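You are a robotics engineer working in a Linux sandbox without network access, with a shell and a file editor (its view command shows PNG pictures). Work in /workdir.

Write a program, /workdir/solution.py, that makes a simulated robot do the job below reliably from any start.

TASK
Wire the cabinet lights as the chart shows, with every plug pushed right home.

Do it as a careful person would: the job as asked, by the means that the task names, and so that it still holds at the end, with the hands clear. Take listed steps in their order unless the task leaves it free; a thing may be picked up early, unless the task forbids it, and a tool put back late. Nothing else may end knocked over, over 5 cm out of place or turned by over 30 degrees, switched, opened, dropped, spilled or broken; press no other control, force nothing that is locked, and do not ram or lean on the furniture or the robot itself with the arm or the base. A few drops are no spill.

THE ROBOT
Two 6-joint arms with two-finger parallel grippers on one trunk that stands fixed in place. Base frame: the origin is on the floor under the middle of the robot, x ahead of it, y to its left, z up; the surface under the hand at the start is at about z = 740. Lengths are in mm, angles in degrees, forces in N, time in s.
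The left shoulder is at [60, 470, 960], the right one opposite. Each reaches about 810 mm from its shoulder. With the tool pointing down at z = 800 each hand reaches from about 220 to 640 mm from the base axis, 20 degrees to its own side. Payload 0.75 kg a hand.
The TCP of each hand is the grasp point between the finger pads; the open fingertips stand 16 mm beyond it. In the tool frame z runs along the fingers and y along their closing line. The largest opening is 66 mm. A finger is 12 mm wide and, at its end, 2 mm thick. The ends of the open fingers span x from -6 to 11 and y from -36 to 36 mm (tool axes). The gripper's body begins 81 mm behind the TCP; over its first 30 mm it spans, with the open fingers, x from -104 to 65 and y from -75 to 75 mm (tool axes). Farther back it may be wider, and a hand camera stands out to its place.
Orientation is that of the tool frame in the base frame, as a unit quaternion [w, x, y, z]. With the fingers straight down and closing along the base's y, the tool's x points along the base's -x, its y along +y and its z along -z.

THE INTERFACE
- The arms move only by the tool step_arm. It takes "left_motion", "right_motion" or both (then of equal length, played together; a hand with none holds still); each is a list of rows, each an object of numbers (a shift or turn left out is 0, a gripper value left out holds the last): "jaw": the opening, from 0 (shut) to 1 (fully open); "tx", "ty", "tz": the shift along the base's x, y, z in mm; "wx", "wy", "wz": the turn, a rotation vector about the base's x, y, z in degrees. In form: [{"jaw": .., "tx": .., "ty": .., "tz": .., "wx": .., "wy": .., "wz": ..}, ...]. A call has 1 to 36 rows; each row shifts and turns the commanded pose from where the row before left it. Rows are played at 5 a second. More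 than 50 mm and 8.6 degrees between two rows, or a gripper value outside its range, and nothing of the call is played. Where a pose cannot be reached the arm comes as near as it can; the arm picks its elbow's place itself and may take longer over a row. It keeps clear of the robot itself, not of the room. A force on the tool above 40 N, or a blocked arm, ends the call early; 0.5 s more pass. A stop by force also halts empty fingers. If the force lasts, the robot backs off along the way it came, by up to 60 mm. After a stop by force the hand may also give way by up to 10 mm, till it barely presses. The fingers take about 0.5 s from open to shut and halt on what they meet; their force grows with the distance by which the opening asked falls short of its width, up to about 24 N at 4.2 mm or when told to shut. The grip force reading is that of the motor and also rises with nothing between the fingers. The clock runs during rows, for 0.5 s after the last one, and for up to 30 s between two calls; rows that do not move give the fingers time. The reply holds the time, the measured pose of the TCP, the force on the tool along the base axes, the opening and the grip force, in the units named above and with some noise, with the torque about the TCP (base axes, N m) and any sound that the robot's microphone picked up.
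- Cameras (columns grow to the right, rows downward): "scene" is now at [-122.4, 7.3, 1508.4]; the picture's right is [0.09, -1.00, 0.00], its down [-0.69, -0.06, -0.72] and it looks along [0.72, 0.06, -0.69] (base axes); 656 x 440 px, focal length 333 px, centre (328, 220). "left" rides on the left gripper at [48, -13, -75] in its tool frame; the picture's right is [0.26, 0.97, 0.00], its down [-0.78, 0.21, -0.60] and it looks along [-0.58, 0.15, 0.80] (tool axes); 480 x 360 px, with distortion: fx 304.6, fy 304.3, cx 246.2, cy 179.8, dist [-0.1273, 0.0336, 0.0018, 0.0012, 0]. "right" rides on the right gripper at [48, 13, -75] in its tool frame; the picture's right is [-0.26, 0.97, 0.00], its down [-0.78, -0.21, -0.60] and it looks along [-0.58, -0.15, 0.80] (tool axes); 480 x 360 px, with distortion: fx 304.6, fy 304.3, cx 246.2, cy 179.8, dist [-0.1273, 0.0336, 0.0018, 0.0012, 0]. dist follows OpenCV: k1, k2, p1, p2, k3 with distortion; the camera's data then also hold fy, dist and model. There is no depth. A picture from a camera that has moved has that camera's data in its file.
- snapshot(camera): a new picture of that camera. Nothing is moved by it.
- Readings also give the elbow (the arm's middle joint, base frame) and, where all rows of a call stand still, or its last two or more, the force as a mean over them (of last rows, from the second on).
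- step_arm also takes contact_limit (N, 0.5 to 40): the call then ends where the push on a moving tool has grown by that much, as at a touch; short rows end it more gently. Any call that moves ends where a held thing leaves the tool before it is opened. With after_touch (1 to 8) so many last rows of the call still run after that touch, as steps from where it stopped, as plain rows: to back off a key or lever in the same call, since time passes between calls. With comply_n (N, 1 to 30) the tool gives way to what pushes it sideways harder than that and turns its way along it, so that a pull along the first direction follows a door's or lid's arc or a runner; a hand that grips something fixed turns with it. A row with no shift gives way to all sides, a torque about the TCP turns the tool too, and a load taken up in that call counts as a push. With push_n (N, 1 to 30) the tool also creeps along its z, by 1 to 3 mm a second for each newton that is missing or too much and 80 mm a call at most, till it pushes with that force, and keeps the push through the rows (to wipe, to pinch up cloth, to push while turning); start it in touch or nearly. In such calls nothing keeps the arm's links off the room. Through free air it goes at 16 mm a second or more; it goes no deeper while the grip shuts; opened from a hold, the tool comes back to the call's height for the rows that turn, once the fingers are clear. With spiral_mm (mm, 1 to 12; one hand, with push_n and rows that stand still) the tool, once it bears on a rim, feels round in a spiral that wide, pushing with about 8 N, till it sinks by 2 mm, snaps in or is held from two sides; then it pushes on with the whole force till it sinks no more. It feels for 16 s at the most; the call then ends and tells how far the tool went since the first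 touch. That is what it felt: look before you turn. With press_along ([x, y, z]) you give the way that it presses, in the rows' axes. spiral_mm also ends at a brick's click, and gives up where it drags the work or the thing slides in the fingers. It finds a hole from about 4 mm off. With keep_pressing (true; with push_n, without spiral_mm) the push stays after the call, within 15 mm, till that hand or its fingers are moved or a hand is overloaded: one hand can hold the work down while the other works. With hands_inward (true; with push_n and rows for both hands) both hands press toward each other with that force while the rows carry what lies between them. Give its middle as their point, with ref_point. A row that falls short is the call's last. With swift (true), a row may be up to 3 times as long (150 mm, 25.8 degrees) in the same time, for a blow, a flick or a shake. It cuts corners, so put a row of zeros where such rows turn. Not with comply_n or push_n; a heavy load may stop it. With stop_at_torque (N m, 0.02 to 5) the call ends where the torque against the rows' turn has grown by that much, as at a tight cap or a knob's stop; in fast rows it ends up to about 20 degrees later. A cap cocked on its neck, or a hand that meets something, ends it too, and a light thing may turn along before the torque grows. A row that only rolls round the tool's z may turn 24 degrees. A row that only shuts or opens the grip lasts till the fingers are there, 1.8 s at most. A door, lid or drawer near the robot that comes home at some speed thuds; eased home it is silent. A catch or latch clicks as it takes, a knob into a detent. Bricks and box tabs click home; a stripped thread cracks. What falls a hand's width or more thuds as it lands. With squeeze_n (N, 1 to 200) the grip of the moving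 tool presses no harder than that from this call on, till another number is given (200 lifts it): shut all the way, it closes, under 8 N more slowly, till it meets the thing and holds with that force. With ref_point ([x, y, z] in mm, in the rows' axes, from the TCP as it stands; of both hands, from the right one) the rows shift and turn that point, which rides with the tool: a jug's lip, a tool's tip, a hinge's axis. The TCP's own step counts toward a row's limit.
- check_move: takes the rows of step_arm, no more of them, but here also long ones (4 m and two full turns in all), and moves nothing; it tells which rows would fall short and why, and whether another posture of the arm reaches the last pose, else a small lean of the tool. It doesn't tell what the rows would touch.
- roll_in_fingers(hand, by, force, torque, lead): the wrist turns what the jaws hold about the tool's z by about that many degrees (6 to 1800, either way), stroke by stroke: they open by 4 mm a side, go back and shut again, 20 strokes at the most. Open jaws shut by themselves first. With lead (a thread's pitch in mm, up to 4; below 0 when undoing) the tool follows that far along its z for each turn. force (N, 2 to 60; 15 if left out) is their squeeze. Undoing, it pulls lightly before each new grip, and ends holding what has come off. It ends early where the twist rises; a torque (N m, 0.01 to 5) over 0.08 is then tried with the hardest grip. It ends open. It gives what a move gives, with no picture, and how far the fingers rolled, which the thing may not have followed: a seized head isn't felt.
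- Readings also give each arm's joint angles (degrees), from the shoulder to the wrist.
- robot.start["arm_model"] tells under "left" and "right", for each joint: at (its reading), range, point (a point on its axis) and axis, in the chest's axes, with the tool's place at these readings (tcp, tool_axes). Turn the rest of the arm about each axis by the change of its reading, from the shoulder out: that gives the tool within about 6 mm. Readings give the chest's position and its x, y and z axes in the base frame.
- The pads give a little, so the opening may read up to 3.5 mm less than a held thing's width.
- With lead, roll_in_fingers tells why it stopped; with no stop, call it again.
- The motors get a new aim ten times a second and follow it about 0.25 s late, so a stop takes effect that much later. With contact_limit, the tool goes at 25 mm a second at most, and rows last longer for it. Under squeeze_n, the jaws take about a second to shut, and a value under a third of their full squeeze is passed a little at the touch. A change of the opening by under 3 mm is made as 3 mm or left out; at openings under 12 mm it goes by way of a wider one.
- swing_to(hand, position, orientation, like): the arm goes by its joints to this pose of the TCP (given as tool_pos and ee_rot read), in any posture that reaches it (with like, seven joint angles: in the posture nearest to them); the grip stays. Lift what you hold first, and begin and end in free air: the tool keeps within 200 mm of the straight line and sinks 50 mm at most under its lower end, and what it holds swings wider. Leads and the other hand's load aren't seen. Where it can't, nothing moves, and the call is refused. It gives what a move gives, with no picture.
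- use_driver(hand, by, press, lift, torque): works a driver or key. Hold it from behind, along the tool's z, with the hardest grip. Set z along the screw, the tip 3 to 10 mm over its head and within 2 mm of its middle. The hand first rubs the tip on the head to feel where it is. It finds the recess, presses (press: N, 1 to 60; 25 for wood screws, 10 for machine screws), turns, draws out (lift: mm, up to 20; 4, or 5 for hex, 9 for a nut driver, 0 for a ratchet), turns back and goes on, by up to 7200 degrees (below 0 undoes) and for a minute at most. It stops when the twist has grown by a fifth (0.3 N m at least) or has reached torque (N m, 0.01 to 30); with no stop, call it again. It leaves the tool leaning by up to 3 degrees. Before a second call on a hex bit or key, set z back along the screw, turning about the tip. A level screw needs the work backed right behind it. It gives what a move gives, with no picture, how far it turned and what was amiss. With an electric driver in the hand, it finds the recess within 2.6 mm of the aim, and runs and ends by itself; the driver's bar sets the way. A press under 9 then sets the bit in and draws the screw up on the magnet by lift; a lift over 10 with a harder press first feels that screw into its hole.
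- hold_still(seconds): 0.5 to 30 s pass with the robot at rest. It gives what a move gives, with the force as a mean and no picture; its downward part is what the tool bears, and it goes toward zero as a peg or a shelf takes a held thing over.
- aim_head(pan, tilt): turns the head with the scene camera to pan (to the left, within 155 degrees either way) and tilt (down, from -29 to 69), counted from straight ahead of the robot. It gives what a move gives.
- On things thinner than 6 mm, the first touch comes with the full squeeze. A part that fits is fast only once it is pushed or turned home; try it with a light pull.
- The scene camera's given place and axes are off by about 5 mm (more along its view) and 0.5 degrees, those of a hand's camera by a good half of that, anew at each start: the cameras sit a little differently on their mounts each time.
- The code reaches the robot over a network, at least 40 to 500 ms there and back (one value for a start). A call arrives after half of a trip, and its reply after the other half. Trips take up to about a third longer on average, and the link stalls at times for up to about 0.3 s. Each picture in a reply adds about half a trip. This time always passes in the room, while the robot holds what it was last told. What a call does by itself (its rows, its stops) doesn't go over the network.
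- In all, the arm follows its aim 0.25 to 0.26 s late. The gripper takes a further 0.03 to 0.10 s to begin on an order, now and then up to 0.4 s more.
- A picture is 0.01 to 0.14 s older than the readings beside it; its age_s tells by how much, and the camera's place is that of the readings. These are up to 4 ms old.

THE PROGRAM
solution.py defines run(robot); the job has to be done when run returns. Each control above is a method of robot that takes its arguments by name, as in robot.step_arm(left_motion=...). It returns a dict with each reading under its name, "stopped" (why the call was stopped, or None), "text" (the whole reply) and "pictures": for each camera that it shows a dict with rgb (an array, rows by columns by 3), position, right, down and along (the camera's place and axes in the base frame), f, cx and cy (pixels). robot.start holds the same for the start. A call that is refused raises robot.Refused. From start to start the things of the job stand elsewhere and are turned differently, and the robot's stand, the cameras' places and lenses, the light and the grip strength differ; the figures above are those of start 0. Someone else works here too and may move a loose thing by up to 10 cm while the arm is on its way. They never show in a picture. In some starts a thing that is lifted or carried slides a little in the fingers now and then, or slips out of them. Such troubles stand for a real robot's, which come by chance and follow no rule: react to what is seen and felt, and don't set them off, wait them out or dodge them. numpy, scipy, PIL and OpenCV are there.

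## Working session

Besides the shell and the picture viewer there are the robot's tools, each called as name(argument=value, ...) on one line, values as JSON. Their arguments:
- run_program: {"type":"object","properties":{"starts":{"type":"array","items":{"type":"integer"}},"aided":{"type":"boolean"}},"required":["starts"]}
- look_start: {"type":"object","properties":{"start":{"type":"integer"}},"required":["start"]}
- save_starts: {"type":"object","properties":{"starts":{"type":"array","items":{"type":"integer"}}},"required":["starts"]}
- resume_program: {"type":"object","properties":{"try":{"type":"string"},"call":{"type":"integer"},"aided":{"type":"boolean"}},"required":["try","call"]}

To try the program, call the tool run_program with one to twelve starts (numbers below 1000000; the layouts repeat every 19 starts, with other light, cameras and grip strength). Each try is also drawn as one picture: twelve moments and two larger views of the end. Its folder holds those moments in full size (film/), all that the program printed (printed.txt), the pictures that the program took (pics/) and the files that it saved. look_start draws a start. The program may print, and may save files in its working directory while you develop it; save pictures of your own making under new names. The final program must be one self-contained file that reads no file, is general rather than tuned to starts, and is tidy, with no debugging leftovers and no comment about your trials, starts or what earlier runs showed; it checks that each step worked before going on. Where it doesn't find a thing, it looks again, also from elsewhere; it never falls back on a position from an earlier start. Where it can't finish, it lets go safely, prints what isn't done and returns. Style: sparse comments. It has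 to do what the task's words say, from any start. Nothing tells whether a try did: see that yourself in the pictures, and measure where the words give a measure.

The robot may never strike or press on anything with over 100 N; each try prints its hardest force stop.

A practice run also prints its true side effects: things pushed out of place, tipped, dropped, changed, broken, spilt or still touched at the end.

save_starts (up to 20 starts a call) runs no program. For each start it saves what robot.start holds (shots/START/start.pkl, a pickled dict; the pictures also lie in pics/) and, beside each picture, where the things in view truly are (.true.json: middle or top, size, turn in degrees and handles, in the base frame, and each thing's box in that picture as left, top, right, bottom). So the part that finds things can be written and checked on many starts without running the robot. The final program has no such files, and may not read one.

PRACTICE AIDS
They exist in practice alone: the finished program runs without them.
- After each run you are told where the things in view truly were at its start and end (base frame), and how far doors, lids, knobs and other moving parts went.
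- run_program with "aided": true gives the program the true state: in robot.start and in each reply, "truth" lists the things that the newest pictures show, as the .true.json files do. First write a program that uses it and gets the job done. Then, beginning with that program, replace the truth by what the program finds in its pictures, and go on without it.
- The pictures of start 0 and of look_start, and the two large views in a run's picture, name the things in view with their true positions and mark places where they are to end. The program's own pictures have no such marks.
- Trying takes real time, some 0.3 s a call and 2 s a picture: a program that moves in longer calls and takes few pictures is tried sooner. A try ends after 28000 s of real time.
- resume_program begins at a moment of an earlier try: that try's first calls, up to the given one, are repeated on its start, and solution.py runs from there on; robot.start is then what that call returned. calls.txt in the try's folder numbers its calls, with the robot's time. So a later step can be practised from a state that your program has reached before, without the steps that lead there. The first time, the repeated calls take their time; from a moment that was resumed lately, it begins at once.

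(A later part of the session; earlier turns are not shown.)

```bash
cd /workdir && wc -l src/*.py && cat src/a_geometry.py && cat src/c_arm.py
```

```text
   85 src/a_geometry.py
  331 src/b_vision.py
  259 src/c_arm.py
  208 src/d_find.py
  727 src/e_task.py
 1610 total
"""Wire the cabinet lights: carry each plug over the boxes and push it home in its socket.

All planning is done in the panel frame: x points into the sockets from the boxes' front faces,
y runs along the row of boxes to the left, z is up from the panel. Lengths in mm, angles in degrees.
"""
from collections import namedtuple

import cv2
import numpy as np
from scipy.spatial.transform import Rotation

# name: middle, width, colour
BOXES = {
    "driver": (280, 130, (135, 150, 170)),
    "switch": (155, 70, (30, 80, 190)),
    "lamp A": (60, 70, (170, 175, 185)),
    "splitter": (-75, 140, (215, 120, 45)),
    "lamp B": (-210, 70, (170, 175, 185)),
    "lamp C": (-310, 70, (170, 175, 185)),
}
SOCKETS = {
    "driver OUT": 250, "switch IN": 172, "switch OUT": 138, "splitter IN": -24,
    "lamp A": 60, "splitter A": -58, "splitter B": -92, "lamp B": -210, "splitter C": -126, "lamp C": -310,
}
CHART = [
    ("black", "driver OUT", "switch IN"),
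    ("black", "switch OUT", "splitter IN"),
    ("white", "lamp A", "splitter A"),
    ("white", "splitter B", "lamp B"),
    ("white", "splitter C", "lamp C"),
]
SOCKET_KIND = {name: kind for kind, *names in CHART for name in names}
PARTNER = {name: other for _, *names in CHART for name, other in (names, names[::-1])}
BOX_DEPTH, BOX_HEIGHT, SOCKET_Z = 71.7, 24.6, 12.0
PANEL_X, PANEL_Y, PANEL_Z, TABLE_Z = (-135, 260), (-372, 352), 758.0, -18.0
PINS = {"black": (3.175, 30.0), "white": (1.75, 14.0)}
BODY_LENGTH, BODY_WIDTH, BOOT_LENGTH, CABLE_LENGTH = 26.0, 13.0, 10.0, 300.0
X, Y, Z = np.eye(3)


class Trouble(Exception):
    """A step that could not be done."""


def unit(v):
    return v / np.maximum(np.linalg.norm(v, axis=-1, keepdims=True), 1e-9)


def turn(vector):
    return Rotation.from_rotvec(vector, degrees=True).as_matrix()


def pose(position=(0, 0, 0), rotation=np.eye(3)):
    matrix = np.eye(4)
    matrix[:3, :3], matrix[:3, 3] = rotation, position
    return matrix


def inverse(matrix):
    return pose(-matrix[:3, :3].T @ matrix[:3, 3], matrix[:3, :3].T)


def carry(matrix, points):
    return np.asarray(points, float) @ matrix[:3, :3].T + matrix[:3, 3]


def nudged(matrix, step):
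    """The pose shifted by step[:3] and turned about its own origin by step[3:], both in the outer axes."""
    return pose(matrix[:3, 3] + step[:3], turn(step[3:]) @ matrix[:3, :3])


def offset(start, end):
    twist = Rotation.from_matrix(end[:3, :3] @ start[:3, :3].T).as_rotvec(degrees=True)
    return np.r_[end[:3, 3] - start[:3, 3], twist]


def hand_pose(position, pitch=0.0, yaw=0.0):
    """Fingers down, then leaning forward by pitch, then turned by yaw."""
    return pose(position, turn(yaw * Z) @ turn(-pitch * Y) @ np.diag([-1.0, 1.0, -1.0]))


def heading(matrix):
    return np.degrees(np.arctan2(matrix[1, 0], matrix[0, 0]))


ROW_KEYS = ("tx", "ty", "tz", "wx", "wy", "wz")
JOINTS = [0, 1, 3, 4, 5, 6]
FULL_OPENING = 66.0
JOINT_STIFFNESS = np.array([170, 900, 800, 75, 160, 40])  # N m per radian
GRIPPER_CORNERS = np.array([(x, y, -81) for x in (-104, 65) for y in (-75, 75)])
# The wrist's distance from the shoulder: what is planned with, and what is never passed.
REACH, FULL_REACH = 588.0, 600.0
# The robot's own trunk in the base frame, with a margin.
TRUNK_FRONT, TRUNK_TOP = 190.0, 845.0


def read_pose(reply, side):
    w, x, y, z = reply[side + "_ee_rot"]
    return pose(reply[side + "_tool_pos"], Rotation.from_quat([x, y, z, w]).as_matrix())


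class Arm:
    """One arm with its camera. It learns from the pictures where the hand truly is, and moves it against friction."""

    def __init__(self, robot, side, base):
        self.robot, self.side, self.base = robot, side, base
        self.sign = 1 if side == "left" else -1
        self.model = robot.start["arm_model"][side]
        self.reply = robot.start
        self.mount = None
        # Errors of the readings: six joint offsets, then a pose error that wanders as the arm moves.
        self.errors = np.zeros(12)
        self.doubt = np.diag(np.repeat([0.7, 3.0, 0.0, 0.0], 3) ** 2)
        self.last_fix = None
        # Each joint stays put until its aim is a band away; slack is where the aim stands within that band.
        self.band = np.array([0.2, 0.75, 0.27, 0.12, 0.14, 0.12])
        self.slack = np.zeros(6)
        # The force that friction alone reads as while the hand goes forward.
        self.drag = np.zeros(3)
        self.snapped = False
        self.refresh()

    def refresh(self):
        chest = self.base @ pose(self.robot.start["chest position"], np.array(self.robot.start["chest axes"]).T)
        self.shoulder = carry(chest, self.model["point"][1])
        self.jacobian = self.tool_motions(chest)
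        self.error_map = np.c_[self.jacobian, np.eye(6)]
        self.reading = self.base @ read_pose(self.reply, self.side)
        self.pose = nudged(self.reading, self.error_map @ self.errors)

    @property
    def angles(self):
        return np.array(self.reply[self.side + "_joint angles"])[JOINTS]

    @property
    def opening(self):
        return self.reply[self.side + "_opening"]

    @property
    def force(self):
        return self.base[:3, :3] @ self.reply.get(self.side + "_mean force", self.reply[self.side + "_ft_force"])

    def tool_motions(self, frame):
        """The tool's motion for one degree of each joint, with the chest at this frame."""
        axes, points = [], []
        for joint, angle in zip(JOINTS, self.angles):
            axis, point = unit(np.array(self.model["axis"][joint])), np.array(self.model["point"][joint])
            axes.append(frame[:3, :3] @ axis)
            points.append(carry(frame, point))
            rotation = turn(axis * (angle - self.model["at"][joint]))
            frame = frame @ pose(point - rotation @ point, rotation)
        return np.c_[np.radians(np.cross(axes, carry(frame, self.model["tcp"]) - np.array(points))), axes].T

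    def as_read(self, hand):
        return nudged(hand, -self.error_map @ self.errors)

    def stretch(self, hand):
        """How far the wrist would be from the shoulder with the hand at this pose; below the shoulder counts extra."""
        way = carry(self.as_read(hand), -200 * Z) - self.shoulder
        return np.linalg.norm(way) + 0.2 * max(10 - way[2], 0)

    def within_reach(self, hand, reach=REACH - 8):
        inward = unit(self.shoulder - carry(self.as_read(hand), -200 * Z))
        return nudged(hand, np.r_[max(self.stretch(hand) - reach, 0) * inward, 0, 0, 0])

    def clears_trunk(self, hand):
        x, _, z = carry(inverse(self.base) @ self.as_read(hand), GRIPPER_CORNERS).T
        return ((x > TRUNK_FRONT) | (z > TRUNK_TOP)).all()

    def twist(self, hand):
        """How far the wrist is rolled from its middle with the hand at this pose."""
        x, y, _ = hand[:3, 3] - self.shoulder
        return (heading(hand) - np.degrees(np.arctan2(y, x))) % 360 - 180

    def play(self, steps, opening=None, rest=2, **options):
        """Play rows of pose steps, given in the panel's axes."""
        before, jacobian = self.angles, self.jacobian
        to_base = self.base[:3, :3].T
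        rows = [dict(zip(ROW_KEYS, map(float, np.r_[to_base @ step[:3], to_base @ step[3:]]))) for step in steps]
        rows += [{"tx": 0.0} for _ in range(rest)]
        if opening is not None:
            rows[0]["jaw"] = float(opening / FULL_OPENING)
        self.reply = self.robot.step_arm(**{self.side + "_motion": rows}, **options)
        self.refresh()
        self.snapped = self.snapped or "snap" in self.reply["text"]
        moved = self.angles - before
        asked = np.linalg.lstsq((jacobian + self.jacobian) / 2, sum(steps, np.zeros(6)), rcond=1e-3)[0]
        slack = np.where(abs(moved) > 0.25, self.band * np.sign(moved), self.slack + asked - moved)
        self.slack = np.clip(slack, -self.band, self.band)
        return self.reply

    def steps_for(self, change, pace, swing=6.0):
        count = int(max(1, np.ceil(np.linalg.norm(change[:3]) / pace), np.ceil(np.linalg.norm(change[3:]) / swing)))
        return [change / count] * count

    def take_up(self, change):
        """The extra step that brings each joint's aim to the edge of its band, ready for this motion."""
        jacobian = self.jacobian
        wanted = np.linalg.lstsq(jacobian, change, rcond=1e-3)[0]
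        edge = np.where(abs(wanted) > 0.02, self.band * np.sign(wanted), self.slack)
        return jacobian @ (edge - self.slack)

    def move(self, *goals, opening=None, pace=30.0, **options):
        """Move through these poses, never rolling the wrist by way of its stop."""
        path = [self.pose]
        for goal in goals:
            if abs(self.twist(goal) - self.twist(path[-1])) > 150:
                middle = (path[-1][:3, 3] + goal[:3, 3]) / 2
                roll = (self.twist(goal) + self.twist(path[-1])) / 2 - self.twist(hand_pose(middle))
                path.append(hand_pose(middle, 0, roll))
            path.append(goal)
        places = [self.pose] + [self.within_reach(nudged(start, change), FULL_REACH) for start, end in zip(path, path[1:])
                                for change in np.cumsum(self.steps_for(offset(start, end), pace), axis=0)]
        steps = [step for start, end in zip(places, places[1:]) for step in self.steps_for(offset(start, end), 36, 7)]
        steps[0] = steps[0] + self.take_up(steps[0])
        for first in range(0, len(steps), 32):
            self.play(steps[first:first + 32], opening, 1, **options)
            if self.reply["stopped"] or "out of reach" in self.reply["text"]:
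                raise Trouble(f"the {self.side} hand was stopped on its way")

    def travel(self, goal, height, **options):
        """Rise to the height, cross over and sink to the goal."""
        start = self.pose
        over = [self.within_reach(pose((*place[:2, 3], max(place[2, 3], height)), place[:3, :3]), REACH + 4)
                for place in (start, goal)]
        self.move(*over[int(start[2, 3] > height - 5):], *[goal] * int(goal[2, 3] < height), **options)

    def settle(self, goal, within, opening=None):
        """Move until the hand is at the goal."""
        for _ in range(4):
            self.move(goal, opening=opening)
            miss = offset(self.pose, goal)
            if np.linalg.norm(miss[:3]) < within and np.linalg.norm(miss[3:]) < within:
                break

    def press(self, direction, force, rows, steps=(), **options):
        direction = self.base[:3, :3].T @ unit(direction)
        return self.play(steps, None, rows, push_n=force, press_along=direction.tolist(), **options)

    def glide(self, way):
        """Go forward through free air, and note the friction."""
        self.play([np.r_[way * X, 0, 0, 0] + self.take_up(np.r_[way * X, 0, 0, 0])])
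        self.drag = np.clip(self.force, (-9, -13, -4), (0, 13, 4))

    def add_force(self, force):
        """Lead the aim of the soft joints so that the hand puts out this much more force."""
        torques = np.degrees(self.jacobian[:3].T @ force) / 1000
        self.play(self.steps_for(self.jacobian @ np.degrees(torques / JOINT_STIFFNESS), 15))

    def shove(self, sign, limit, done):
        """Push (sign 1) or pull (-1) along x, ever harder and with no sideways force, until done; then ease off."""
        strained = 0
        for _ in range(40):
            if done() or strained > 5:
                break
            load = sign * self.drag - self.force
            goal = min(max(sign * load[0], 0) + 3.5, limit)
            strained += goal == limit
            sway = 3 * (goal == limit) * np.array([0, np.cos(2 * strained), np.sin(2 * strained)])
            self.add_force(sign * goal * X + sway - load)
            if self.reply["stopped"]:
                break
        for _ in range(4):
            if np.linalg.norm(self.force) > 3:
                self.add_force(self.force)
        self.slack = np.zeros(6)

    def rebase(self, base):
        """Take the panel's new place, to be confirmed by the next fix."""
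        self.base = base
        self.doubt[6:, 6:] += np.diag(np.repeat([5.0, 0.7], 3) ** 2)
        self.refresh()

    def jaws(self, opening, rest=5, **options):
        return self.play([], opening, rest, **options)

    def look(self):
        view = View(self.robot.snapshot(camera=self.side)["pictures"][self.side])
        return self.register(view)

    def register(self, view):
        if self.mount is None:
            self.mount = self.find_mount(view)
        hide_fingers(view, self.mount, self.opening)
        view.camera = self.pose @ self.mount
        return view

    def find_mount(self, view):
        """The camera's true place on the gripper, from where the open fingers show in its picture."""
        given = inverse(read_pose(self.reply, self.side)) @ view.camera
        outline = finger_outline(self.opening)
        fit = fit_outline(view, lambda _: outline, lambda shift: inverse(pose(shift) @ given),
                          np.eye(3) * 16.0, reach=24, spans=(10, 7, 5, 3, 2, 2))
        if fit.share < 0.5:
            raise Trouble(f"the {self.side} camera does not show its fingers")
        return pose(fit.values) @ given

    def fix(self, view, wide=False):
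        """Correct the hand's pose by the boxes in the view; tells whether they were recognised."""
        doubt = self.doubt.copy()
        if wide:
            doubt[6:, 6:] += np.diag(np.repeat([12.0, 1.5], 3) ** 2)
        elif self.last_fix is None:
            return False
        else:
            travel = offset(self.last_fix, self.reading)
            way = np.linalg.norm(travel[:3]) / 100 + np.linalg.norm(travel[3:]) / 12
            doubt[6:, 6:] += np.diag(np.repeat([0.7 + 1.2 * way, 0.15 + 0.4 * way], 3) ** 2)
        mapping, guess = self.error_map, self.pose
        prior = mapping @ doubt @ mapping.T

        def place(error):
            return inverse(nudged(guess, error) @ self.mount)

        if wide:
            start = offset(guess, match_row(view, 50, np.arange(-9, 9.1, 1.5))[0] @ inverse(self.mount))
            fit = fit_outline(view, panel_outline, place, prior, 4, start, spans=(8, 6, 5, 4, 3, 3, 2, 2))
        else:
            fit = fit_outline(view, panel_outline, place, prior, reach=12)
        if fit.support < (80 if wide else 15) or fit.share < 0.55:
            return False
        gain = doubt @ mapping.T @ np.linalg.inv(prior)
        self.errors = self.errors + gain @ fit.values
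        self.errors[6:] += offset(nudged(self.reading, mapping @ self.errors), nudged(guess, fit.values))
        self.refresh()
        self.doubt = doubt - gain @ (prior - fit.covariance) @ gain.T
        self.last_fix = self.reading
        view.camera = self.pose @ self.mount
        return True


def find_panel(picture):
    """The robot's base in the panel frame, from a picture of the scene camera, or None."""
    view = View(picture)
    given = view.camera
    view.camera = pose((-380, 0, -PANEL_Z)) @ given
    camera, likeness = match_row(view, 300, np.arange(-24, 25, 2.0))
    if likeness < 0.35:
        return None
    view.camera = camera
    view.camera, _ = match_row(view, 20, np.arange(-1.5, 1.6, 0.25))
    return view.camera @ inverse(given)
```

```bash
cd /workdir && cat src/e_task.py
```

```text
HEEL, TOE = np.array([7.9, 0, 16.2]), np.array([-1.8, 0, 16.2])
FINGER_BACK = np.array([(x, 2 + 0.44 * up, 16.2 - up) for up in (0, 8, 16, 24) for x in (7.9 + 0.2 * up, -1.8 - 0.35 * up)])
CLEAR_Z, CARRY_Z, HOIST_Z = 110.0, 75.0, 190.0
# The lean of the fingers against a plug: the best one, and the greatest that still shows its pin and socket.
BEST_PITCH, WORK_PITCH = 4, 20
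# The hand that holds the panel keeps this far from the other one, and this near to the panel's middle.
HOLD_GAP, HOLD_RANGE = 200, 330
# The hardest push in N, with the panel held and without.
FIRM_PUSH, LIGHT_PUSH = 27, 13
Lean = namedtuple("Lean", "cost pitch roll")


def pin_tip(kind):
    return (BODY_LENGTH / 2 + PINS[kind][1]) * X


def boot_end(plug):
    return carry(plug, -(BODY_LENGTH / 2 + BOOT_LENGTH) * X)


def plug_at(socket, depth=None, rise=0.0):
    """The pose of a plug whose pin is this deep in the socket, or right home."""
    kind = SOCKET_KIND[socket]
    depth = PINS[kind][1] if depth is None else depth
    return pose(np.array([depth, SOCKETS[socket], SOCKET_Z + rise]) - pin_tip(kind))


def fingertip_height(hand):
    return carry(hand, [HEEL, TOE])[:, 2].min()


def grasp_pose(plug, pitch, roll=0.0, lift=0.0):
    """The hand astride the plug's body with its fingertips at the underside, rolled about the pin, then drawn back by lift."""
    hand = hand_pose((0, 0, 0), pitch - dip(plug), heading(plug))
    underside = plug[:3, 3] + turn(heading(plug) * Z) @ turn(dip(plug) * Y) @ (-8, 0, -BODY_WIDTH / 2)
    hand[:3, 3] = underside - hand[:3, :3] @ (HEEL + lift * Z)
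    return plug @ pose(rotation=turn(roll * X)) @ inverse(plug) @ hand


def rolls(arm, plug):
    """Leaning sideways toward the shoulder adds to the reach; the plug then rolls into line with the pads."""
    return -np.sign(carry(inverse(plug), arm.shoulder)[1]) * np.array([0, 6, 12, 18])


def fouling(hand, opening):
    """How deep the fingers would be in a box."""
    points = np.concatenate([(FINGER_BACK + opening / 2 * Y) * [1, side, 1] for side in (1, -1)])
    x, y, z = carry(hand, points).T
    return np.max((ground(x, y) == BOX_HEIGHT) * np.maximum(BOX_HEIGHT - z, 0))


def clears_room(hand):
    """Whether the gripper's body is clear of the boxes, the panel and the chart behind it."""
    x, _, z = carry(hand, GRIPPER_CORNERS).T
    return ((z > 8 + BOX_HEIGHT * (x < BOX_DEPTH + 10)) & (x < PANEL_X[1] + 5 + 0.5 * (z - TABLE_Z))).all()


def facing(arm, plug):
    """The plug, turned a little if the wrist could not roll far enough to line up with it."""
    twist = arm.twist(grasp_pose(plug, 0))
    return nudged(plug, np.r_[0, 0, 0, 0, 0, np.clip(twist, -163, 163) - twist])


def serves(arm, socket, astride, reach):
    """Whether the arm can push a plug into the socket, given the hand's pose on the plug."""
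    return arm.clears_trunk(plug_at(socket, -12) @ astride) and arm.stretch(plug_at(socket) @ astride) < reach


def leaves_room(arm, socket):
    """Whether the other hand has room to hold the panel while this one works at the socket."""
    return abs(SOCKETS[socket] - arm.sign * HOLD_GAP) <= HOLD_RANGE


def socket_lean(arm, socket):
    """How this arm best leans its fingers, forward and sideways, to work at the socket."""
    options = [Lean(np.inf, BEST_PITCH, 0)]
    for roll in rolls(arm, plug_at(socket)):
        for pitch in range(-6, WORK_PITCH - 7, 2):
            if all(serves(arm, socket, grasp_pose(pose(), pitch + slip, roll), REACH - 8) for slip in (-3, 4)):
                strain = 0.15 * max(arm.stretch(grasp_pose(plug_at(socket), pitch, roll)) - 520, 0)
                options.append(Lean(abs(pitch - BEST_PITCH) + abs(roll) + strain + 60 * (not leaves_room(arm, socket)), pitch, roll))
    return min(options)


def best_grasp(arm, plug, wanted, reach=REACH):
    """The cost and the pose of this arm's best grasp on the plug, leaning as nearly by the wanted pitch as may be."""
    plug = facing(arm, plug)
    options = [(np.inf, grasp_pose(plug, dip(plug) + 20))]
    for roll in rolls(arm, plug):
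        for pitch in range(-12, 76, 2):
            hand = grasp_pose(plug, pitch, roll)
            if -30 < pitch - dip(plug) < 43 and arm.stretch(hand) < reach and clears_room(hand) and arm.clears_trunk(hand):
                options.append((0.5 * abs(pitch - wanted) + 1.2 * abs(roll) + 2 * fouling(hand, 22), hand))
    return min(options, key=lambda option: option[0])


def clearance(kind, plug):
    """How far the plug's lowest point is above what it lies on, which may be the ground beside an edge."""
    lowest = carry(plug, np.concatenate(PLUG_PARTS[kind]))[:, 2].min()
    gaps = lowest - ground(*(plug[:2, 3] + 8 * np.array([(0, 0), (1, 1), (1, -1), (-1, 1), (-1, -1)])).T)
    return gaps[np.argmin(abs(gaps))]


def measure(view, kind, guess, doubt):
    """Where a loose plug lies, seen from close by: flat, unless a tilt fits much better."""
    x, y, z = guess[:3, 3]
    resting = ground(x, y) + BODY_WIDTH / 2
    flats = [pose((x, y, height), turn(heading(guess) * Z)) for height in [z] + [resting] * int(abs(z - resting) > 3)]
    plug, share = max((fit_plug(view, kind, flat, (doubt, doubt, 0.5 * doubt, 0, 0, doubt), 2 * doubt, hops=1) for flat in flats),
                      key=lambda fit: fit[1])
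    if share < 0.85:
        tilted, tilted_share = fit_plug(view, kind, guess, (doubt, doubt, 0.7 * doubt, 14, 14, doubt), 2 * doubt, hops=3)
        if tilted_share > share + 0.1 + 0.002 * abs(dip(tilted)) and not sunk(tilted) and clearance(kind, tilted) > -6:
            plug, share = tilted, tilted_share
    if share < (0.33 if plug_coloured(view, kind, plug) else 0.5):
        raise Trouble("the plug is not where it was")
    gap = clearance(kind, plug)
    if -18 < gap < (4.5 if abs(dip(plug)) < 1 else 0):
        plug = along_ray(view, plug, ray_scale(view, plug, plug[2, 3] - gap))
    return plug


def mate_side(plug, plugs):
    """Whether the other end of the plug's lead lies to its left (1) or right (-1); 0 if that is not seen."""
    ends = [other.pose[1, 3] for other in plugs if linked(plug, other)]
    if len(plug.cable) > 34 and not crosses_row(plug):
        ends.append(plug.cable[-1, 1])
    return np.sign(ends[0] - plug.pose[1, 3]) if ends else 0


def crosses_row(plug):
    return plug.cable[:, 0].min() < BOX_DEPTH - 20


def linked(plug, other):
    """Whether one cable is seen to join the two plugs behind the boxes."""
    return other is not plug and any(joins(a, b) and not crosses_row(a) for a, b in ((plug, other), (other, plug)))


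def same_place(plug, other):
    return distance(plug, other) < 12 and plug[:3, 0] @ other[:3, 0] > 0.94


def unlikeliness(plug):
    """The doubt about a find; the labels on the boxes look much like white plugs."""
    x, y, _ = plug.pose[:3, 3]
    labelled = plug.kind == "white" and row_template([x], [y]).min() >= 200
    doubt = 500 * max(0.8 - plug.share, 0) + 3 * max(12 - len(plug.cable), 0) + 3 * max(abs(dip(plug.pose)) - 20, 0)
    return doubt + 100 * (ground(x, y) > 0) + 200 * (ground(x, y) < 0) + 200 * labelled


def depth_in(view, socket, latched):
    """How deep the view shows a plug to be in this socket, or None if it shows none."""
    kind = SOCKET_KIND[socket]
    depths = np.arange(PINS[kind][1], 3, -1.0)
    plug, share = max((fit_plug(view, kind, plug_at(socket, depth), (3, 0.7, 0.7, 10, 2, 1), 3) for depth in depths[::5]),
                      key=lambda fit: fit[1])
    if share > 0.65:
        return carry(plug, pin_tip(kind))[0]
    # Shadows and cables spoil the outline sooner than the colour, which puts a plug some 3 mm too deep.
    shares = np.array([coloured_share(view, kind, plug_at(socket, depth)) for depth in depths])
    if latched and shares[0] > 0.6:
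        return depths[0]
    return depths[np.argmax(shares > shares.max() - 0.05)] - 3 if shares.max() > 0.7 else None


class Grip:
    """A plug between an arm's fingers."""

    def __init__(self, arm, kind, lying):
        self.arm, self.kind, self.lying = arm, kind, lying
        self.scale, self.share, self.roll = 1.0, 0.0, 0.0
        guess = inverse(arm.pose) @ lying
        lean = np.degrees(np.arctan2(guess[2, 0], -guess[0, 0]))
        self.held = pose(guess[:3, 3] * [1, 0, 1], hand_pose((0, 0, 0), -lean)[:3, :3])

    @property
    def pose(self):
        return self.arm.pose @ self.held

    @property
    def holds(self):
        return 9 < self.arm.opening < 18

    @property
    def is_deep(self):
        """Whether the fingertips are near the plug's underside: past its middle, yet clear of the panel at a socket."""
        return -SOCKET_Z + 0.5 < carry(inverse(self.held), HEEL)[2] < -1

    @property
    def pitch(self):
        return np.degrees(np.arcsin(self.held[2, 0]))

    def hand_for(self, plug):
        return plug @ pose(rotation=turn(self.roll * X)) @ inverse(self.held)

    def aim_at(self, socket):
        """Roll about the pin as little as the reach to the socket needs; tells whether the arm can then serve it."""
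        for roll in rolls(self.arm, plug_at(socket)):
            self.roll = roll
            if self.arm.stretch(self.hand_for(plug_at(socket))) < REACH - 8:
                break
        return serves(self.arm, socket, self.hand_for(pose()), FULL_REACH - 5)

    def suits(self, socket):
        return self.aim_at(socket) and -10 < self.pitch < WORK_PITCH - 3

    def tip(self, socket):
        return carry(self.pose, pin_tip(self.kind)) - [0, SOCKETS[socket], SOCKET_Z]

    def is_in(self, socket, depth=4.0):
        tip = self.tip(socket)
        return depth < tip[0] < PINS[self.kind][1] + 8 and np.linalg.norm(tip[1:]) < 5.5

    def fit(self, view, doubt, reach, hops):
        # A wide opening means that the square body is held by two opposite edges.
        roll = 45.0 if self.arm.opening > 14 else 0.0
        return fit_plug(view, self.kind, along_ray(view, self.pose, 1 / self.scale), doubt, reach, hops, roll)

    def view(self):
        if not self.holds:
            raise Trouble("the fingers do not hold the plug")
        return self.arm.look()

    def first_look(self, flat):
        seen, self.share = self.fit(self.view(), (4, 0.6, 3, 0, 0.5 if flat else 6, 0.4), 14, 0 if flat else 2)
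        if self.share > 0.3:
            self.held = inverse(self.arm.pose) @ seen

    def look(self, wide=False):
        """Measure the plug in the fingers and the hand over the boxes; tells whether the boxes were recognised."""
        view = self.view()
        seen, self.share = self.fit(view, (0.5, 0.3, 0.5, 0, 0.3, 0.2), 0, 0)
        if self.share < 0.85:
            slid, share = self.fit(view, (5, 0.4, 4, 0, 8, 0.4), 20, 2)
            if share > max(self.share + 0.17, 0.4):
                seen, self.share = slid, share
        if self.share > 0.3:
            self.held = inverse(self.arm.pose) @ along_ray(view, seen, self.scale)
        hide_plug(view, self.kind, inverse(view.camera) @ seen)
        return self.arm.fix(view) or wide and self.arm.fix(view, wide=True)

    def touches_face(self):
        """The tip bears on the box, which tells its true distance from the camera."""
        eye, tip = (self.arm.pose @ self.arm.mount)[:3, 3], carry(self.pose, pin_tip(self.kind))
        factor = np.clip(self.scale * (0.4 - eye[0]) / (tip[0] - eye[0]), 0.95, 1.06) / self.scale
        self.scale *= factor
        self.held = inverse(self.arm.pose) @ pose(eye + factor * (self.pose[:3, 3] - eye), self.pose[:3, :3])


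class Job:
    def __init__(self, robot):
        self.robot, self.grip, self.socket = robot, None, None
        self.filled, self.home = set(), set()
        # Where the lead in hand was last known to be, and where its plug has been set down.
        self.lead_seen, self.laid = None, []
        # Where the other leads' plugs lie, and finds that proved false.
        self.strangers, self.duds = [], []
        base = find_panel(robot.start["pictures"]["scene"])
        base = self.search_panel() if base is None else base
        self.arms = [Arm(robot, side, base) for side in ("left", "right")]
        for arm in self.arms:
            arm.register(View(robot.start["pictures"][arm.side]))

    def search_panel(self):
        for aim in (None, (0, 48), (20, 45), (-20, 45), (0, 60)):
            if aim:
                self.robot.aim_head(pan=aim[0], tilt=aim[1])
            base = find_panel(self.robot.snapshot(camera="scene")["pictures"]["scene"])
            if base is not None:
                return base
        raise Trouble("the light panel is not to be seen")

    def follow_panel(self):
        base = self.search_panel()
        for arm in self.arms:
            arm.rebase(base)

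    def other(self, arm):
        return self.arms[arm.side == "left"]

    def nearer_arm(self, y):
        return min(self.arms, key=lambda arm: abs(arm.shoulder[1] - y))

    def park(self, arm):
        goal = arm.base @ hand_pose((330, 430 * arm.sign, PANEL_Z + 240))
        if distance(goal, arm.pose) > 40:
            arm.travel(goal, goal[2, 3] - 60)

    def overlook(self, arm, x, y, pitch=0):
        self.park(self.other(arm))
        for moved in (False, True):
            if moved:
                self.park(arm)
                self.follow_panel()
            arm.travel(arm.within_reach(hand_pose((x, y, 180), pitch)), CLEAR_Z, opening=FULL_OPENING)
            view = arm.look()
            if arm.fix(view) or arm.fix(view, wide=True):
                return view
        raise Trouble("the boxes are not to be seen")

    def views_around(self, x, y):
        """Views from ever farther to the sides: behind the boxes and before them, beginning where x is."""
        for aside in (0, 110, -110, 220, -220):
            across = np.clip(y + aside, PANEL_Y[0] + 50, PANEL_Y[1] - 50)
            arm = self.nearer_arm(across)
            for behind in (x > BOX_DEPTH, x <= BOX_DEPTH):
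                if behind:
                    yield self.overlook(arm, 50, across)
                    arm.move(arm.within_reach(hand_pose((60, across, 180), 20)))
                    yield arm.look()
                else:
                    yield self.overlook(arm, -20, across, -22)
                    yield self.overlook(arm, -75, across, -22)

    def plan(self, plug, socket):
        """The cost of getting the plug to the socket, and the arm that takes it, be it only to bring it nearer."""
        options = []
        for arm in self.arms:
            cost, pitch, _ = socket_lean(arm, socket)
            options.append((min(cost, 100) + min(best_grasp(arm, plug, pitch)[0], 200), arm))
        return min(options, key=lambda option: option[0] + 0.01 * option[1].stretch(grasp_pose(plug, 0)))

    def first_end(self, plug, plugs, sockets):
        """The cost of beginning a lead with this plug, and its socket."""
        (x, y, _), seen = plug.pose[:3, 3], mate_side(plug, plugs)
        side = seen or np.copysign(1, self.lead_seen[1] - y)
        # The loop lies flat if the two ends do not cross, and the first one is best led away from the other.
< truncated lines 329-420 >
...t(place):
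            repeats = sum(distance(place, earlier) < 25 for earlier in self.laid)
            return (distance(place, grip.lying) + abs(place[1, 3] - y) + 100 * repeats
                    + 6 * max(self.plan(place, socket)[0], 10) + 20 * max(arm.stretch(hand_over(place)) - REACH, 0))

        lie = turn(np.clip(heading(grip.lying), -25, 25) * Z)
        place = min((pose((along, across, BODY_WIDTH / 2), lie) for along in np.arange(max(x, 130), 124, -20)
                     for across in np.clip(y + np.arange(-120, 121, 30), PANEL_Y[0] + 40, PANEL_Y[1] - 40)), key=cost)
        self.lead_seen = place[:2, 3]
        self.laid.append(place)
        goal = hand_over(place)
        arm.travel(goal, goal[2, 3] + 15 if grip.pose[0, 3] > BOX_DEPTH + 40 else CARRY_Z, pace=15)
        arm.press(-Z, 3, 6)
        self.release(arm)

    def route(self, socket, partner):
        """Places for the held plug on its way over the boxes, such that its cable comes to lie flat before them."""
        (x, y, _), goal, other = self.grip.pose[:3, 3], SOCKETS[socket], SOCKETS[partner]
        if partner in self.filled:
            # Hoisting draws the cable out from between the boxes; coming in low from behind rolls the loop out ahead.
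            return [(30, 0.6 * other + 0.4 * goal, HOIST_Z), (135 - 0.5 * abs(goal - other), goal, 55), (20, goal, 46)]
        # Passing on the outside of its own cable leaves that hooked toward the other socket, without a twist.
        side = np.sign(goal - other)
        outside = side * max(side * y + 60, side * goal)
        return [(max(x - 40, BOX_DEPTH), outside, CARRY_Z), (10, outside, CARRY_Z)]

    def carry_over(self, socket):
        """Bring the held plug over the boxes, to hover before its socket."""
        grip, arm = self.grip, self.grip.arm
        if grip.suits(socket):
            hover = grip.hand_for(plug_at(socket, -12, 34))
        else:
            hover = grasp_pose(plug_at(socket, -16, 34), *socket_lean(arm, socket)[1:])
        if grip.pose[0, 3] > -30:
            places = [grip.hand_for(pose(place)) for place in self.route(socket, PARTNER[socket])]
            lifted = nudged(arm.pose, np.r_[-10, 0, 45, 0, 0, 0])
            arm.move(*[arm.within_reach(hand, REACH + 4) for hand in [lifted] + places], hover, pace=18)
        else:
            arm.travel(hover, CARRY_Z, pace=18)
        if not grip.look():
            self.regain_sight(socket)
            arm.travel(hover, CARRY_Z, pace=18)

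    def line_up(self, socket):
        """Bring the held plug level before its socket."""
        grip, share = self.grip, self.grip.share
        for attempt in range(4):
            if not grip.suits(socket) and attempt < 2:
                self.level_plug(socket)
            if grip.is_deep and grip.aim_at(socket):
                grip.arm.settle(grip.hand_for(plug_at(socket, -12)), 2.5)
                grip.look()
                if abs(dip(grip.pose)) < 5 and max(share, grip.share) > 0.3:
                    return
        raise Trouble("the plug lies askew in the fingers")

    def level_plug(self, socket):
        """Press the plug onto the panel with a light grip, so that it pivots between the fingers until it lies flat."""
        grip, arm = self.grip, self.grip.arm
        _, pitch, roll = socket_lean(arm, socket)
        drop = abs(np.sin(np.radians(grip.pitch - pitch))) * (pin_tip(grip.kind)[0] + 5)
        arm.move(grasp_pose(plug_at(socket, -16, BODY_WIDTH / 2 - SOCKET_Z + drop + 4), pitch, roll), pace=15)
        arm.press(-Z, 3, 6)
        arm.press(-Z, 8, 16, squeeze_n=5)
        arm.jaws(0, 4, squeeze_n=200)
        arm.press(-Z, 1, 4)
        pivoted = [grip.held @ pose(-5 * X, turn(-angle * Y)) @ pose(5 * X) for angle in np.linspace(0, dip(grip.pose), 20)]
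        grip.held = min(pivoted, key=lambda held: abs(clearance(grip.kind, arm.pose @ held)))
        arm.move(nudged(arm.pose, np.r_[0, 0, 8, 0, 0, 0]))
        grip.first_look(True)
        grip.look()

    def regain_sight(self, socket):
        """Look at the boxes from higher up, where the shut fingers do not hide them."""
        grip, arm = self.grip, self.grip.arm
        for moved in (False, True):
            if moved:
                self.follow_panel()
            arm.move(arm.within_reach(hand_pose((35, SOCKETS[socket], 125))), pace=18)
            if grip.look(wide=True):
                return
        raise Trouble("the socket is not to be seen")

    def hold_panel(self, holder, beside):
        """Press the panel down and back with shut fingers, on a bare spot as near to the work as is safe."""
        lean = turn(-25 * holder.sign * X) @ hand_pose((0, 0, 0))[:3, :3]
        for xs in ((105, 130), (-60, -35))[::holder.sign]:
            spots = [pose((x, beside + holder.sign * aside, 26), lean) for aside in range(HOLD_GAP, 620, 30) for x in xs]
            spots = [spot for spot in spots
                     if abs(spot[1, 3]) <= HOLD_RANGE and holder.clears_trunk(spot) and holder.stretch(spot) < REACH - 23][:10]
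            if spots:
                break
        else:
            raise Trouble("the panel cannot be held")
        holder.travel(holder.within_reach(spots[0] @ pose(-100 * Z)), CLEAR_Z + 30, opening=0)
        view = holder.look()
        holder.fix(view)

        def clutter(spot):
            x, y, _ = carry(spot, 26 * Z)
            image, seen = view.flatten(x + np.arange(-14.0, 15), y + np.arange(-14.0, 15), 0.0)
            red = image[..., 0] / panel_colour(view)[0]
            return max(np.mean(seen & ((red < 0.52) | (red > 1.3))) + 0.1 * np.mean(~seen), 0.02)

        spot = min(spots, key=clutter)
        holder.move(spot @ pose(-50 * Z), spot)
        holder.press(-Z, 5, 6)
        for _ in range(2):
            if not holder.press(np.array([-0.3, 0, -1]), 20, 8, comply_n=2, keep_pressing=True)["stopped"]:
                return
        raise Trouble("the panel cannot be held")

    def edge_forward(self, socket, rise):
        """Move the pin up to the hole in short steps along its axis, until it is in or bears on something."""
        grip, ahead = self.grip, 0.0
        for step in range(16):
            grip.look()
            tip = grip.tip(socket)
            ahead = max(0.0, ahead + depth - tip[0]) if step else 0.0
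            if tip[0] > 4 or ahead > 4 or np.linalg.norm(grip.arm.force) > 25:
                return
            lined_up = np.hypot(tip[1], tip[2] - rise) < 0.7 + 0.07 * step
            depth = max(tip[0] + 2.5, -5)
            if not lined_up and tip[0] < -0.5:
                depth = min(depth, -2.5)
            grip.arm.move(grip.hand_for(plug_at(socket, depth, rise)))

    def enter(self, socket):
        """Put the pin's tip into the hole. Its height is seen least well, so that is varied after a miss."""
        grip, arm = self.grip, self.grip.arm
        arm.glide(5)
        arm.snapped = False
        for rise in (0, 0, 2, -2, 0):
            self.edge_forward(socket, rise)
            for force, rows, options in ((7, 6, {"comply_n": 1}), (10, 10, {"spiral_mm": 3.5})):
                if -7 < grip.tip(socket)[0] and not grip.is_in(socket, 6):
                    arm.press(X, force, rows, **options)
                    grip.look()
            if grip.is_in(socket):
                return self.filled.add(socket)
            if -7 < grip.tip(socket)[0] < 5:
                grip.touches_face()
            self.back_out(socket)
            arm.settle(grip.hand_for(plug_at(socket, -7)), 2.5)
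        raise Trouble("the pin does not find the hole")

    def back_out(self, socket):
        arm = self.grip.arm
        arm.settle(nudged(arm.pose, np.r_[-6 - max(self.grip.tip(socket)[0], 0), 0, 0, 0, 0, 0]), 2.5)

    def push_home(self, socket, limit):
        """Push until the plug snaps home; tells whether it is."""
        grip, arm, length = self.grip, self.grip.arm, PINS[self.grip.kind][1]
        arm.shove(1, limit, lambda: arm.snapped or grip.tip(socket)[0] > length + 9)
        grip.look()
        if arm.snapped and grip.tip(socket)[0] > length - 5:
            self.home.add(socket)
        return socket in self.home

    def start_over(self, socket):
        """Draw the plug out and swing it aside, which frees a cable caught under it, and put it in again."""
        grip, arm = self.grip, self.grip.arm
        arm.shove(-1, FIRM_PUSH, lambda: grip.tip(socket)[0] < -3)
        grip.look()
        if grip.tip(socket)[0] < 0:
            self.filled.remove(socket)
            aside = pose(np.copysign(35, SOCKETS[PARTNER[socket]] - SOCKETS[socket]) * Y)
            raised = plug_at(socket, -25, 17)
            arm.move(*map(grip.hand_for, (plug_at(socket, -12), raised, aside @ raised, plug_at(socket, -12, 17))), pace=10)
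            grip.look()
            arm.settle(grip.hand_for(plug_at(socket, -12)), 2.5)
            self.enter(socket)

    def connect(self, kind, sockets, wired):
        """Put a plug into one of these sockets; wired is the socket that holds the lead's other end, if any."""
        lying, self.socket = self.find(kind, sockets, wired)
        self.lead_seen, socket = lying[:2, 3], self.socket
        arm = self.plan(lying, socket)[1]
        if distance(arm.pose, lying) > distance(self.other(arm).pose, lying):
            self.overlook(arm, 20, lying[1, 3])
        cost, pitch, _ = socket_lean(arm, socket)
        self.grasp(arm, kind, lying, pitch)
        for name in SOCKETS:
            if self.grip.is_in(name) and SOCKET_KIND[name] == kind:
                self.filled.add(name)
                return self.release(arm)
        if cost == np.inf or not self.grip.is_deep or self.grip.pitch > 48:
            return self.set_down(socket)
        self.carry_over(socket)
        self.line_up(socket)
        if leaves_room(arm, socket):
            self.hold_panel(self.other(arm), SOCKETS[socket])
        self.enter(socket)
        self.duds, self.laid = [], []
        self.lead_seen = np.array([2 * BOX_DEPTH, (SOCKETS[socket] + lying[1, 3]) / 2])
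        self.push_home(socket, FIRM_PUSH if leaves_room(arm, socket) else LIGHT_PUSH)
        self.release(arm)

    def shows_home(self, socket, depth):
        return socket in self.home and (depth or 0) > PINS[SOCKET_KIND[socket]][1] - 2.5

    def secure(self, socket):
        """Look at a plug from close by; unless it has snapped home and still is, grip it afresh and push again."""
        kind, arm = SOCKET_KIND[socket], min(self.arms, key=lambda arm: socket_lean(arm, socket))
        _, pitch, roll = socket_lean(arm, socket)
        self.overlook(arm, -30, SOCKETS[socket])
        for lift in (50, 25):
            arm.settle(grasp_pose(plug_at(socket), pitch, roll, lift), 3.0, 36)
            view = arm.look()
            arm.fix(view)
            depth = depth_in(view, socket, socket in self.home)
            if depth is not None:
                break
        if self.shows_home(socket, depth):
            return
        self.home.discard(socket)
        self.filled.remove(socket)
        self.lead_seen = plug_at(socket, -10)[:2, 3]
        if depth is None:
            return
        for lift in (20, 0):
            arm.settle(grasp_pose(plug_at(socket, depth - 4), pitch, roll, lift), 1.5, 24)
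        arm.glide(4)
        self.socket, arm.snapped = socket, False
        self.close_on(arm, kind, plug_at(socket, depth))
        self.filled.add(socket)
        self.grip.roll = roll
        self.hold_panel(self.other(arm), SOCKETS[socket])
        if not self.push_home(socket, FIRM_PUSH):
            self.start_over(socket)
            self.push_home(socket, FIRM_PUSH)
        self.release(arm)

    def inspect(self):
        """Look along the row, and see to each plug that does not plainly show as right home."""
        pending = sorted(self.filled, key=SOCKETS.get)
        while pending:
            group = [socket for socket in pending if SOCKETS[socket] < SOCKETS[pending[0]] + 130]
            pending, y = pending[len(group):], (SOCKETS[group[0]] + SOCKETS[group[-1]]) / 2
            view = self.overlook(self.nearer_arm(y), -45, y)
            for socket in group:
                if not self.shows_home(socket, depth_in(view, socket, True)):
                    self.attempt(self.secure, socket)

    def let_go(self):
        """Take the hands off the work; a plug that is not in a socket is laid down first."""
        grip = self.grip
        for arm in self.arms:
            if arm.pose[2, 3] < CLEAR_Z and not (grip and arm is grip.arm):
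                self.release(arm) if arm.opening > 3 else self.park(arm)
        if grip:
            self.grip, self.lead_seen = grip, grip.pose[:2, 3]
            if grip.holds and self.socket not in self.filled:
                if -6 < grip.tip(self.socket)[0] < 20 and grip.pose[2, 3] < BOX_HEIGHT:
                    self.back_out(self.socket)
                self.set_down(self.socket)
            else:
                self.release(grip.arm)

    def attempt(self, step, *arguments):
        """Do a step; if it goes wrong, leave things so that it can be tried afresh."""
        try:
            step(*arguments)
        except (Trouble, self.robot.Refused) as trouble:
            print(trouble)
            for _ in range(3):
                try:
                    return self.let_go()
                except (Trouble, self.robot.Refused):
                    self.grip = None

    def wire_lead(self, number):
        kind, *ends = CHART[number]
        self.lead_seen = np.array([PANEL_X[1], np.interp(number + 0.5, (0, len(CHART)), PANEL_Y[::-1])])
        self.strangers, secured = [], set()
        for _ in range(12):
            sockets = [name for name in ends if name not in self.filled]
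            unsure = [name for name in ends if name in self.filled - self.home - secured]
            if unsure:
                secured.add(unsure[0])
                self.attempt(self.secure, unsure[0])
            elif sockets:
                self.attempt(self.connect, kind, sockets, next((name for name in ends if name in self.filled), None))
        return self.filled >= set(ends)

    def wire(self):
        for arm in self.arms:
            self.attempt(self.park, arm)
        for arm in self.arms[::-1]:
            self.attempt(self.overlook, arm, 0, 170 * arm.sign)
        for _ in range(3):
            wired = all(self.wire_lead(number) for number in range(len(CHART)))
            self.attempt(self.inspect)
            if not wired or len(self.home) == len(SOCKETS):
                break
        for arm in self.arms:
            self.attempt(self.park, arm)


def run(robot):
    try:
        job = Job(robot)
    except Trouble as trouble:
        print("Nothing is wired:", trouble)
        return
    job.wire()
    missing = [socket for socket in SOCKETS if socket not in job.home]
    print("Not plugged home: " + ", ".join(missing) if missing else "All plugs are home.")
```

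```bash
cd /workdir && sed -n 325,425p src/e_task.py
```

```text
        """The cost of beginning a lead with this plug, and its socket."""
        (x, y, _), seen = plug.pose[:3, 3], mate_side(plug, plugs)
        side = seen or np.copysign(1, self.lead_seen[1] - y)
        # The loop lies flat if the two ends do not cross, and the first one is best led away from the other.
        socket = min(sockets, key=lambda name: side * SOCKETS[name])
        cost = np.clip(side * (SOCKETS[socket] - y) + 20, 0, 60) + 40 * (not seen) + 200 * self.is_stranger(plug)
        cost += 1.5 * max(abs(y + 40 * side - self.lead_seen[1]) - 20, 0) + np.clip(x - 180, -60, 0)
        return cost + 0.7 * self.plan(plug.pose, socket)[0], socket

    def is_stranger(self, plug):
        return any(same_place(plug.pose, place) for place in self.strangers)

    def second_end(self, plug, plugs, wired):
        """How unlikely it is that this plug's cable leads to the socket `wired`."""
        boot = boot_end(plug.pose)
        span = np.linalg.norm(boot - boot_end(plug_at(wired)))
        if span > CABLE_LENGTH or self.is_stranger(plug):
            return np.inf
        # Behind the boxes, part of the cable is used up by its turn at the socket.
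        excess = max(span - CABLE_LENGTH + 65, 0) * (boot[0] > BOX_DEPTH)
        ties = [30 if self.is_stranger(other) else 300 for other in plugs if linked(plug, other)]
        return 0.1 * span + 3 * excess + 120 * (not crosses_row(plug)) + max(ties, default=0)

    def is_loose(self, plug):
        reach = 20 if plug.pose[0, 0] > 0.94 else 13
        return all(distance(plug.pose, plug_at(socket, depth)) > reach for socket in self.filled for depth in (None, 5))

    def doubt(self, plug):
        return unlikeliness(plug) + 120 * sum(distance(plug.pose, dud) < 15 for dud in self.duds)

    def neighbours(self, kind):
        """The plugs of this colour to the right of the next lead, which are not to be mistaken for its ends."""
        y = self.lead_seen[1] - 110
        if sum(SOCKET_KIND[name] == kind for name in SOCKETS.keys() - self.filled) <= 2 or y < PANEL_Y[0]:
            return []
        return [plug for plug in find_plugs(self.overlook(self.nearer_arm(y), 50, y), kind, 0.0) if self.is_loose(plug)]

    def find(self, kind, sockets, wired):
        """The plug to take next and its socket. The more doubtful the best find, the longer it looks on."""
        plugs = [] if wired else self.neighbours(kind)
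        for count, view in enumerate(self.views_around(*self.lead_seen)):
            for level in (0.0, BOX_HEIGHT, TABLE_Z):
                plugs = distinct(plugs + [plug for plug in find_plugs(view, kind, level) if self.is_loose(plug)])
                options = [(self.second_end(plug, plugs, wired), sockets[0]) if wired else self.first_end(plug, plugs, sockets)
                           for plug in plugs]
                costs = [cost + self.doubt(plug) for plug, (cost, _) in zip(plugs, options)]
                if min(costs, default=np.inf) < min(90 + 30 * count, 420):
                    chosen = plugs[np.argmin(costs)]
                    if not wired:
                        self.strangers = [plug.pose for plug in plugs if plug is not chosen and not linked(plug, chosen)]
                    return chosen.pose, options[np.argmin(costs)][1]
        self.duds, self.strangers = [], []
        raise Trouble(f"no loose {kind} plug is to be seen")

    def grasp(self, arm, kind, lying, wanted):
        approach = best_grasp(arm, lying, wanted, REACH + 5)[1] @ pose(-55 * Z)
        arm.travel(arm.within_reach(approach), CLEAR_Z, opening=36)
        self.duds.append(lying)
        for lift, doubt in ((20, 9), (4, 4)):
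            view = arm.look()
            arm.fix(view)
            lying = measure(view, kind, lying, doubt)
            cost, hand = best_grasp(arm, lying, wanted, REACH + 8)
            if cost == np.inf:
                raise Trouble("the plug is out of reach")
            arm.settle(hand @ pose(-lift * Z), 2.0, 28 if fouling(hand, 28) < 2 else 20)
        self.duds.pop()
        if fingertip_height(hand) < ground(*carry(hand, HEEL)[:2]) + 2:
            arm.press(-Z, 3, 6)
            if arm.pose[2, 3] > hand[2, 3] + 4:
                arm.press(-Z, 7, 6)
            hand[2, 3] = arm.pose[2, 3]
        if np.linalg.norm(offset(arm.pose, hand)[:3]) > 2.5:
            arm.settle(hand, 2.5)
        self.close_on(arm, kind, lying)

    def close_on(self, arm, kind, lying):
        arm.jaws(0, 4)
        self.grip = Grip(arm, kind, lying)
        self.grip.first_look(abs(dip(lying)) < 1)

    def release(self, arm):
        self.grip = None
        arm.jaws(25, 3)
        arm.move(arm.pose @ pose(-45 * Z))

    def set_down(self, socket):
        """Lay the held plug behind the boxes, near where it lay, and where a hand can take it to the socket."""
        grip, arm = self.grip, self.grip.arm
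        x, y, _ = grip.lying[:3, 3]
        tilt = max(grip.pitch - 40, 0)

        def hand_over(place):
            return grip.hand_for(nudged(place, np.r_[0, 0, 5 + 0.6 * tilt, 0, 0, 0]) @ pose(rotation=turn(tilt * Y)))

        def cost(place):
            repeats = sum(distance(place, earlier) < 25 for earlier in self.laid)
            return (distance(place, grip.lying) + abs(place[1, 3] - y) + 100 * repeats
                    + 6 * max(self.plan(place, socket)[0], 10) + 20 * max(arm.stretch(hand_over(place)) - REACH, 0))

        lie = turn(np.clip(heading(grip.lying), -25, 25) * Z)
```

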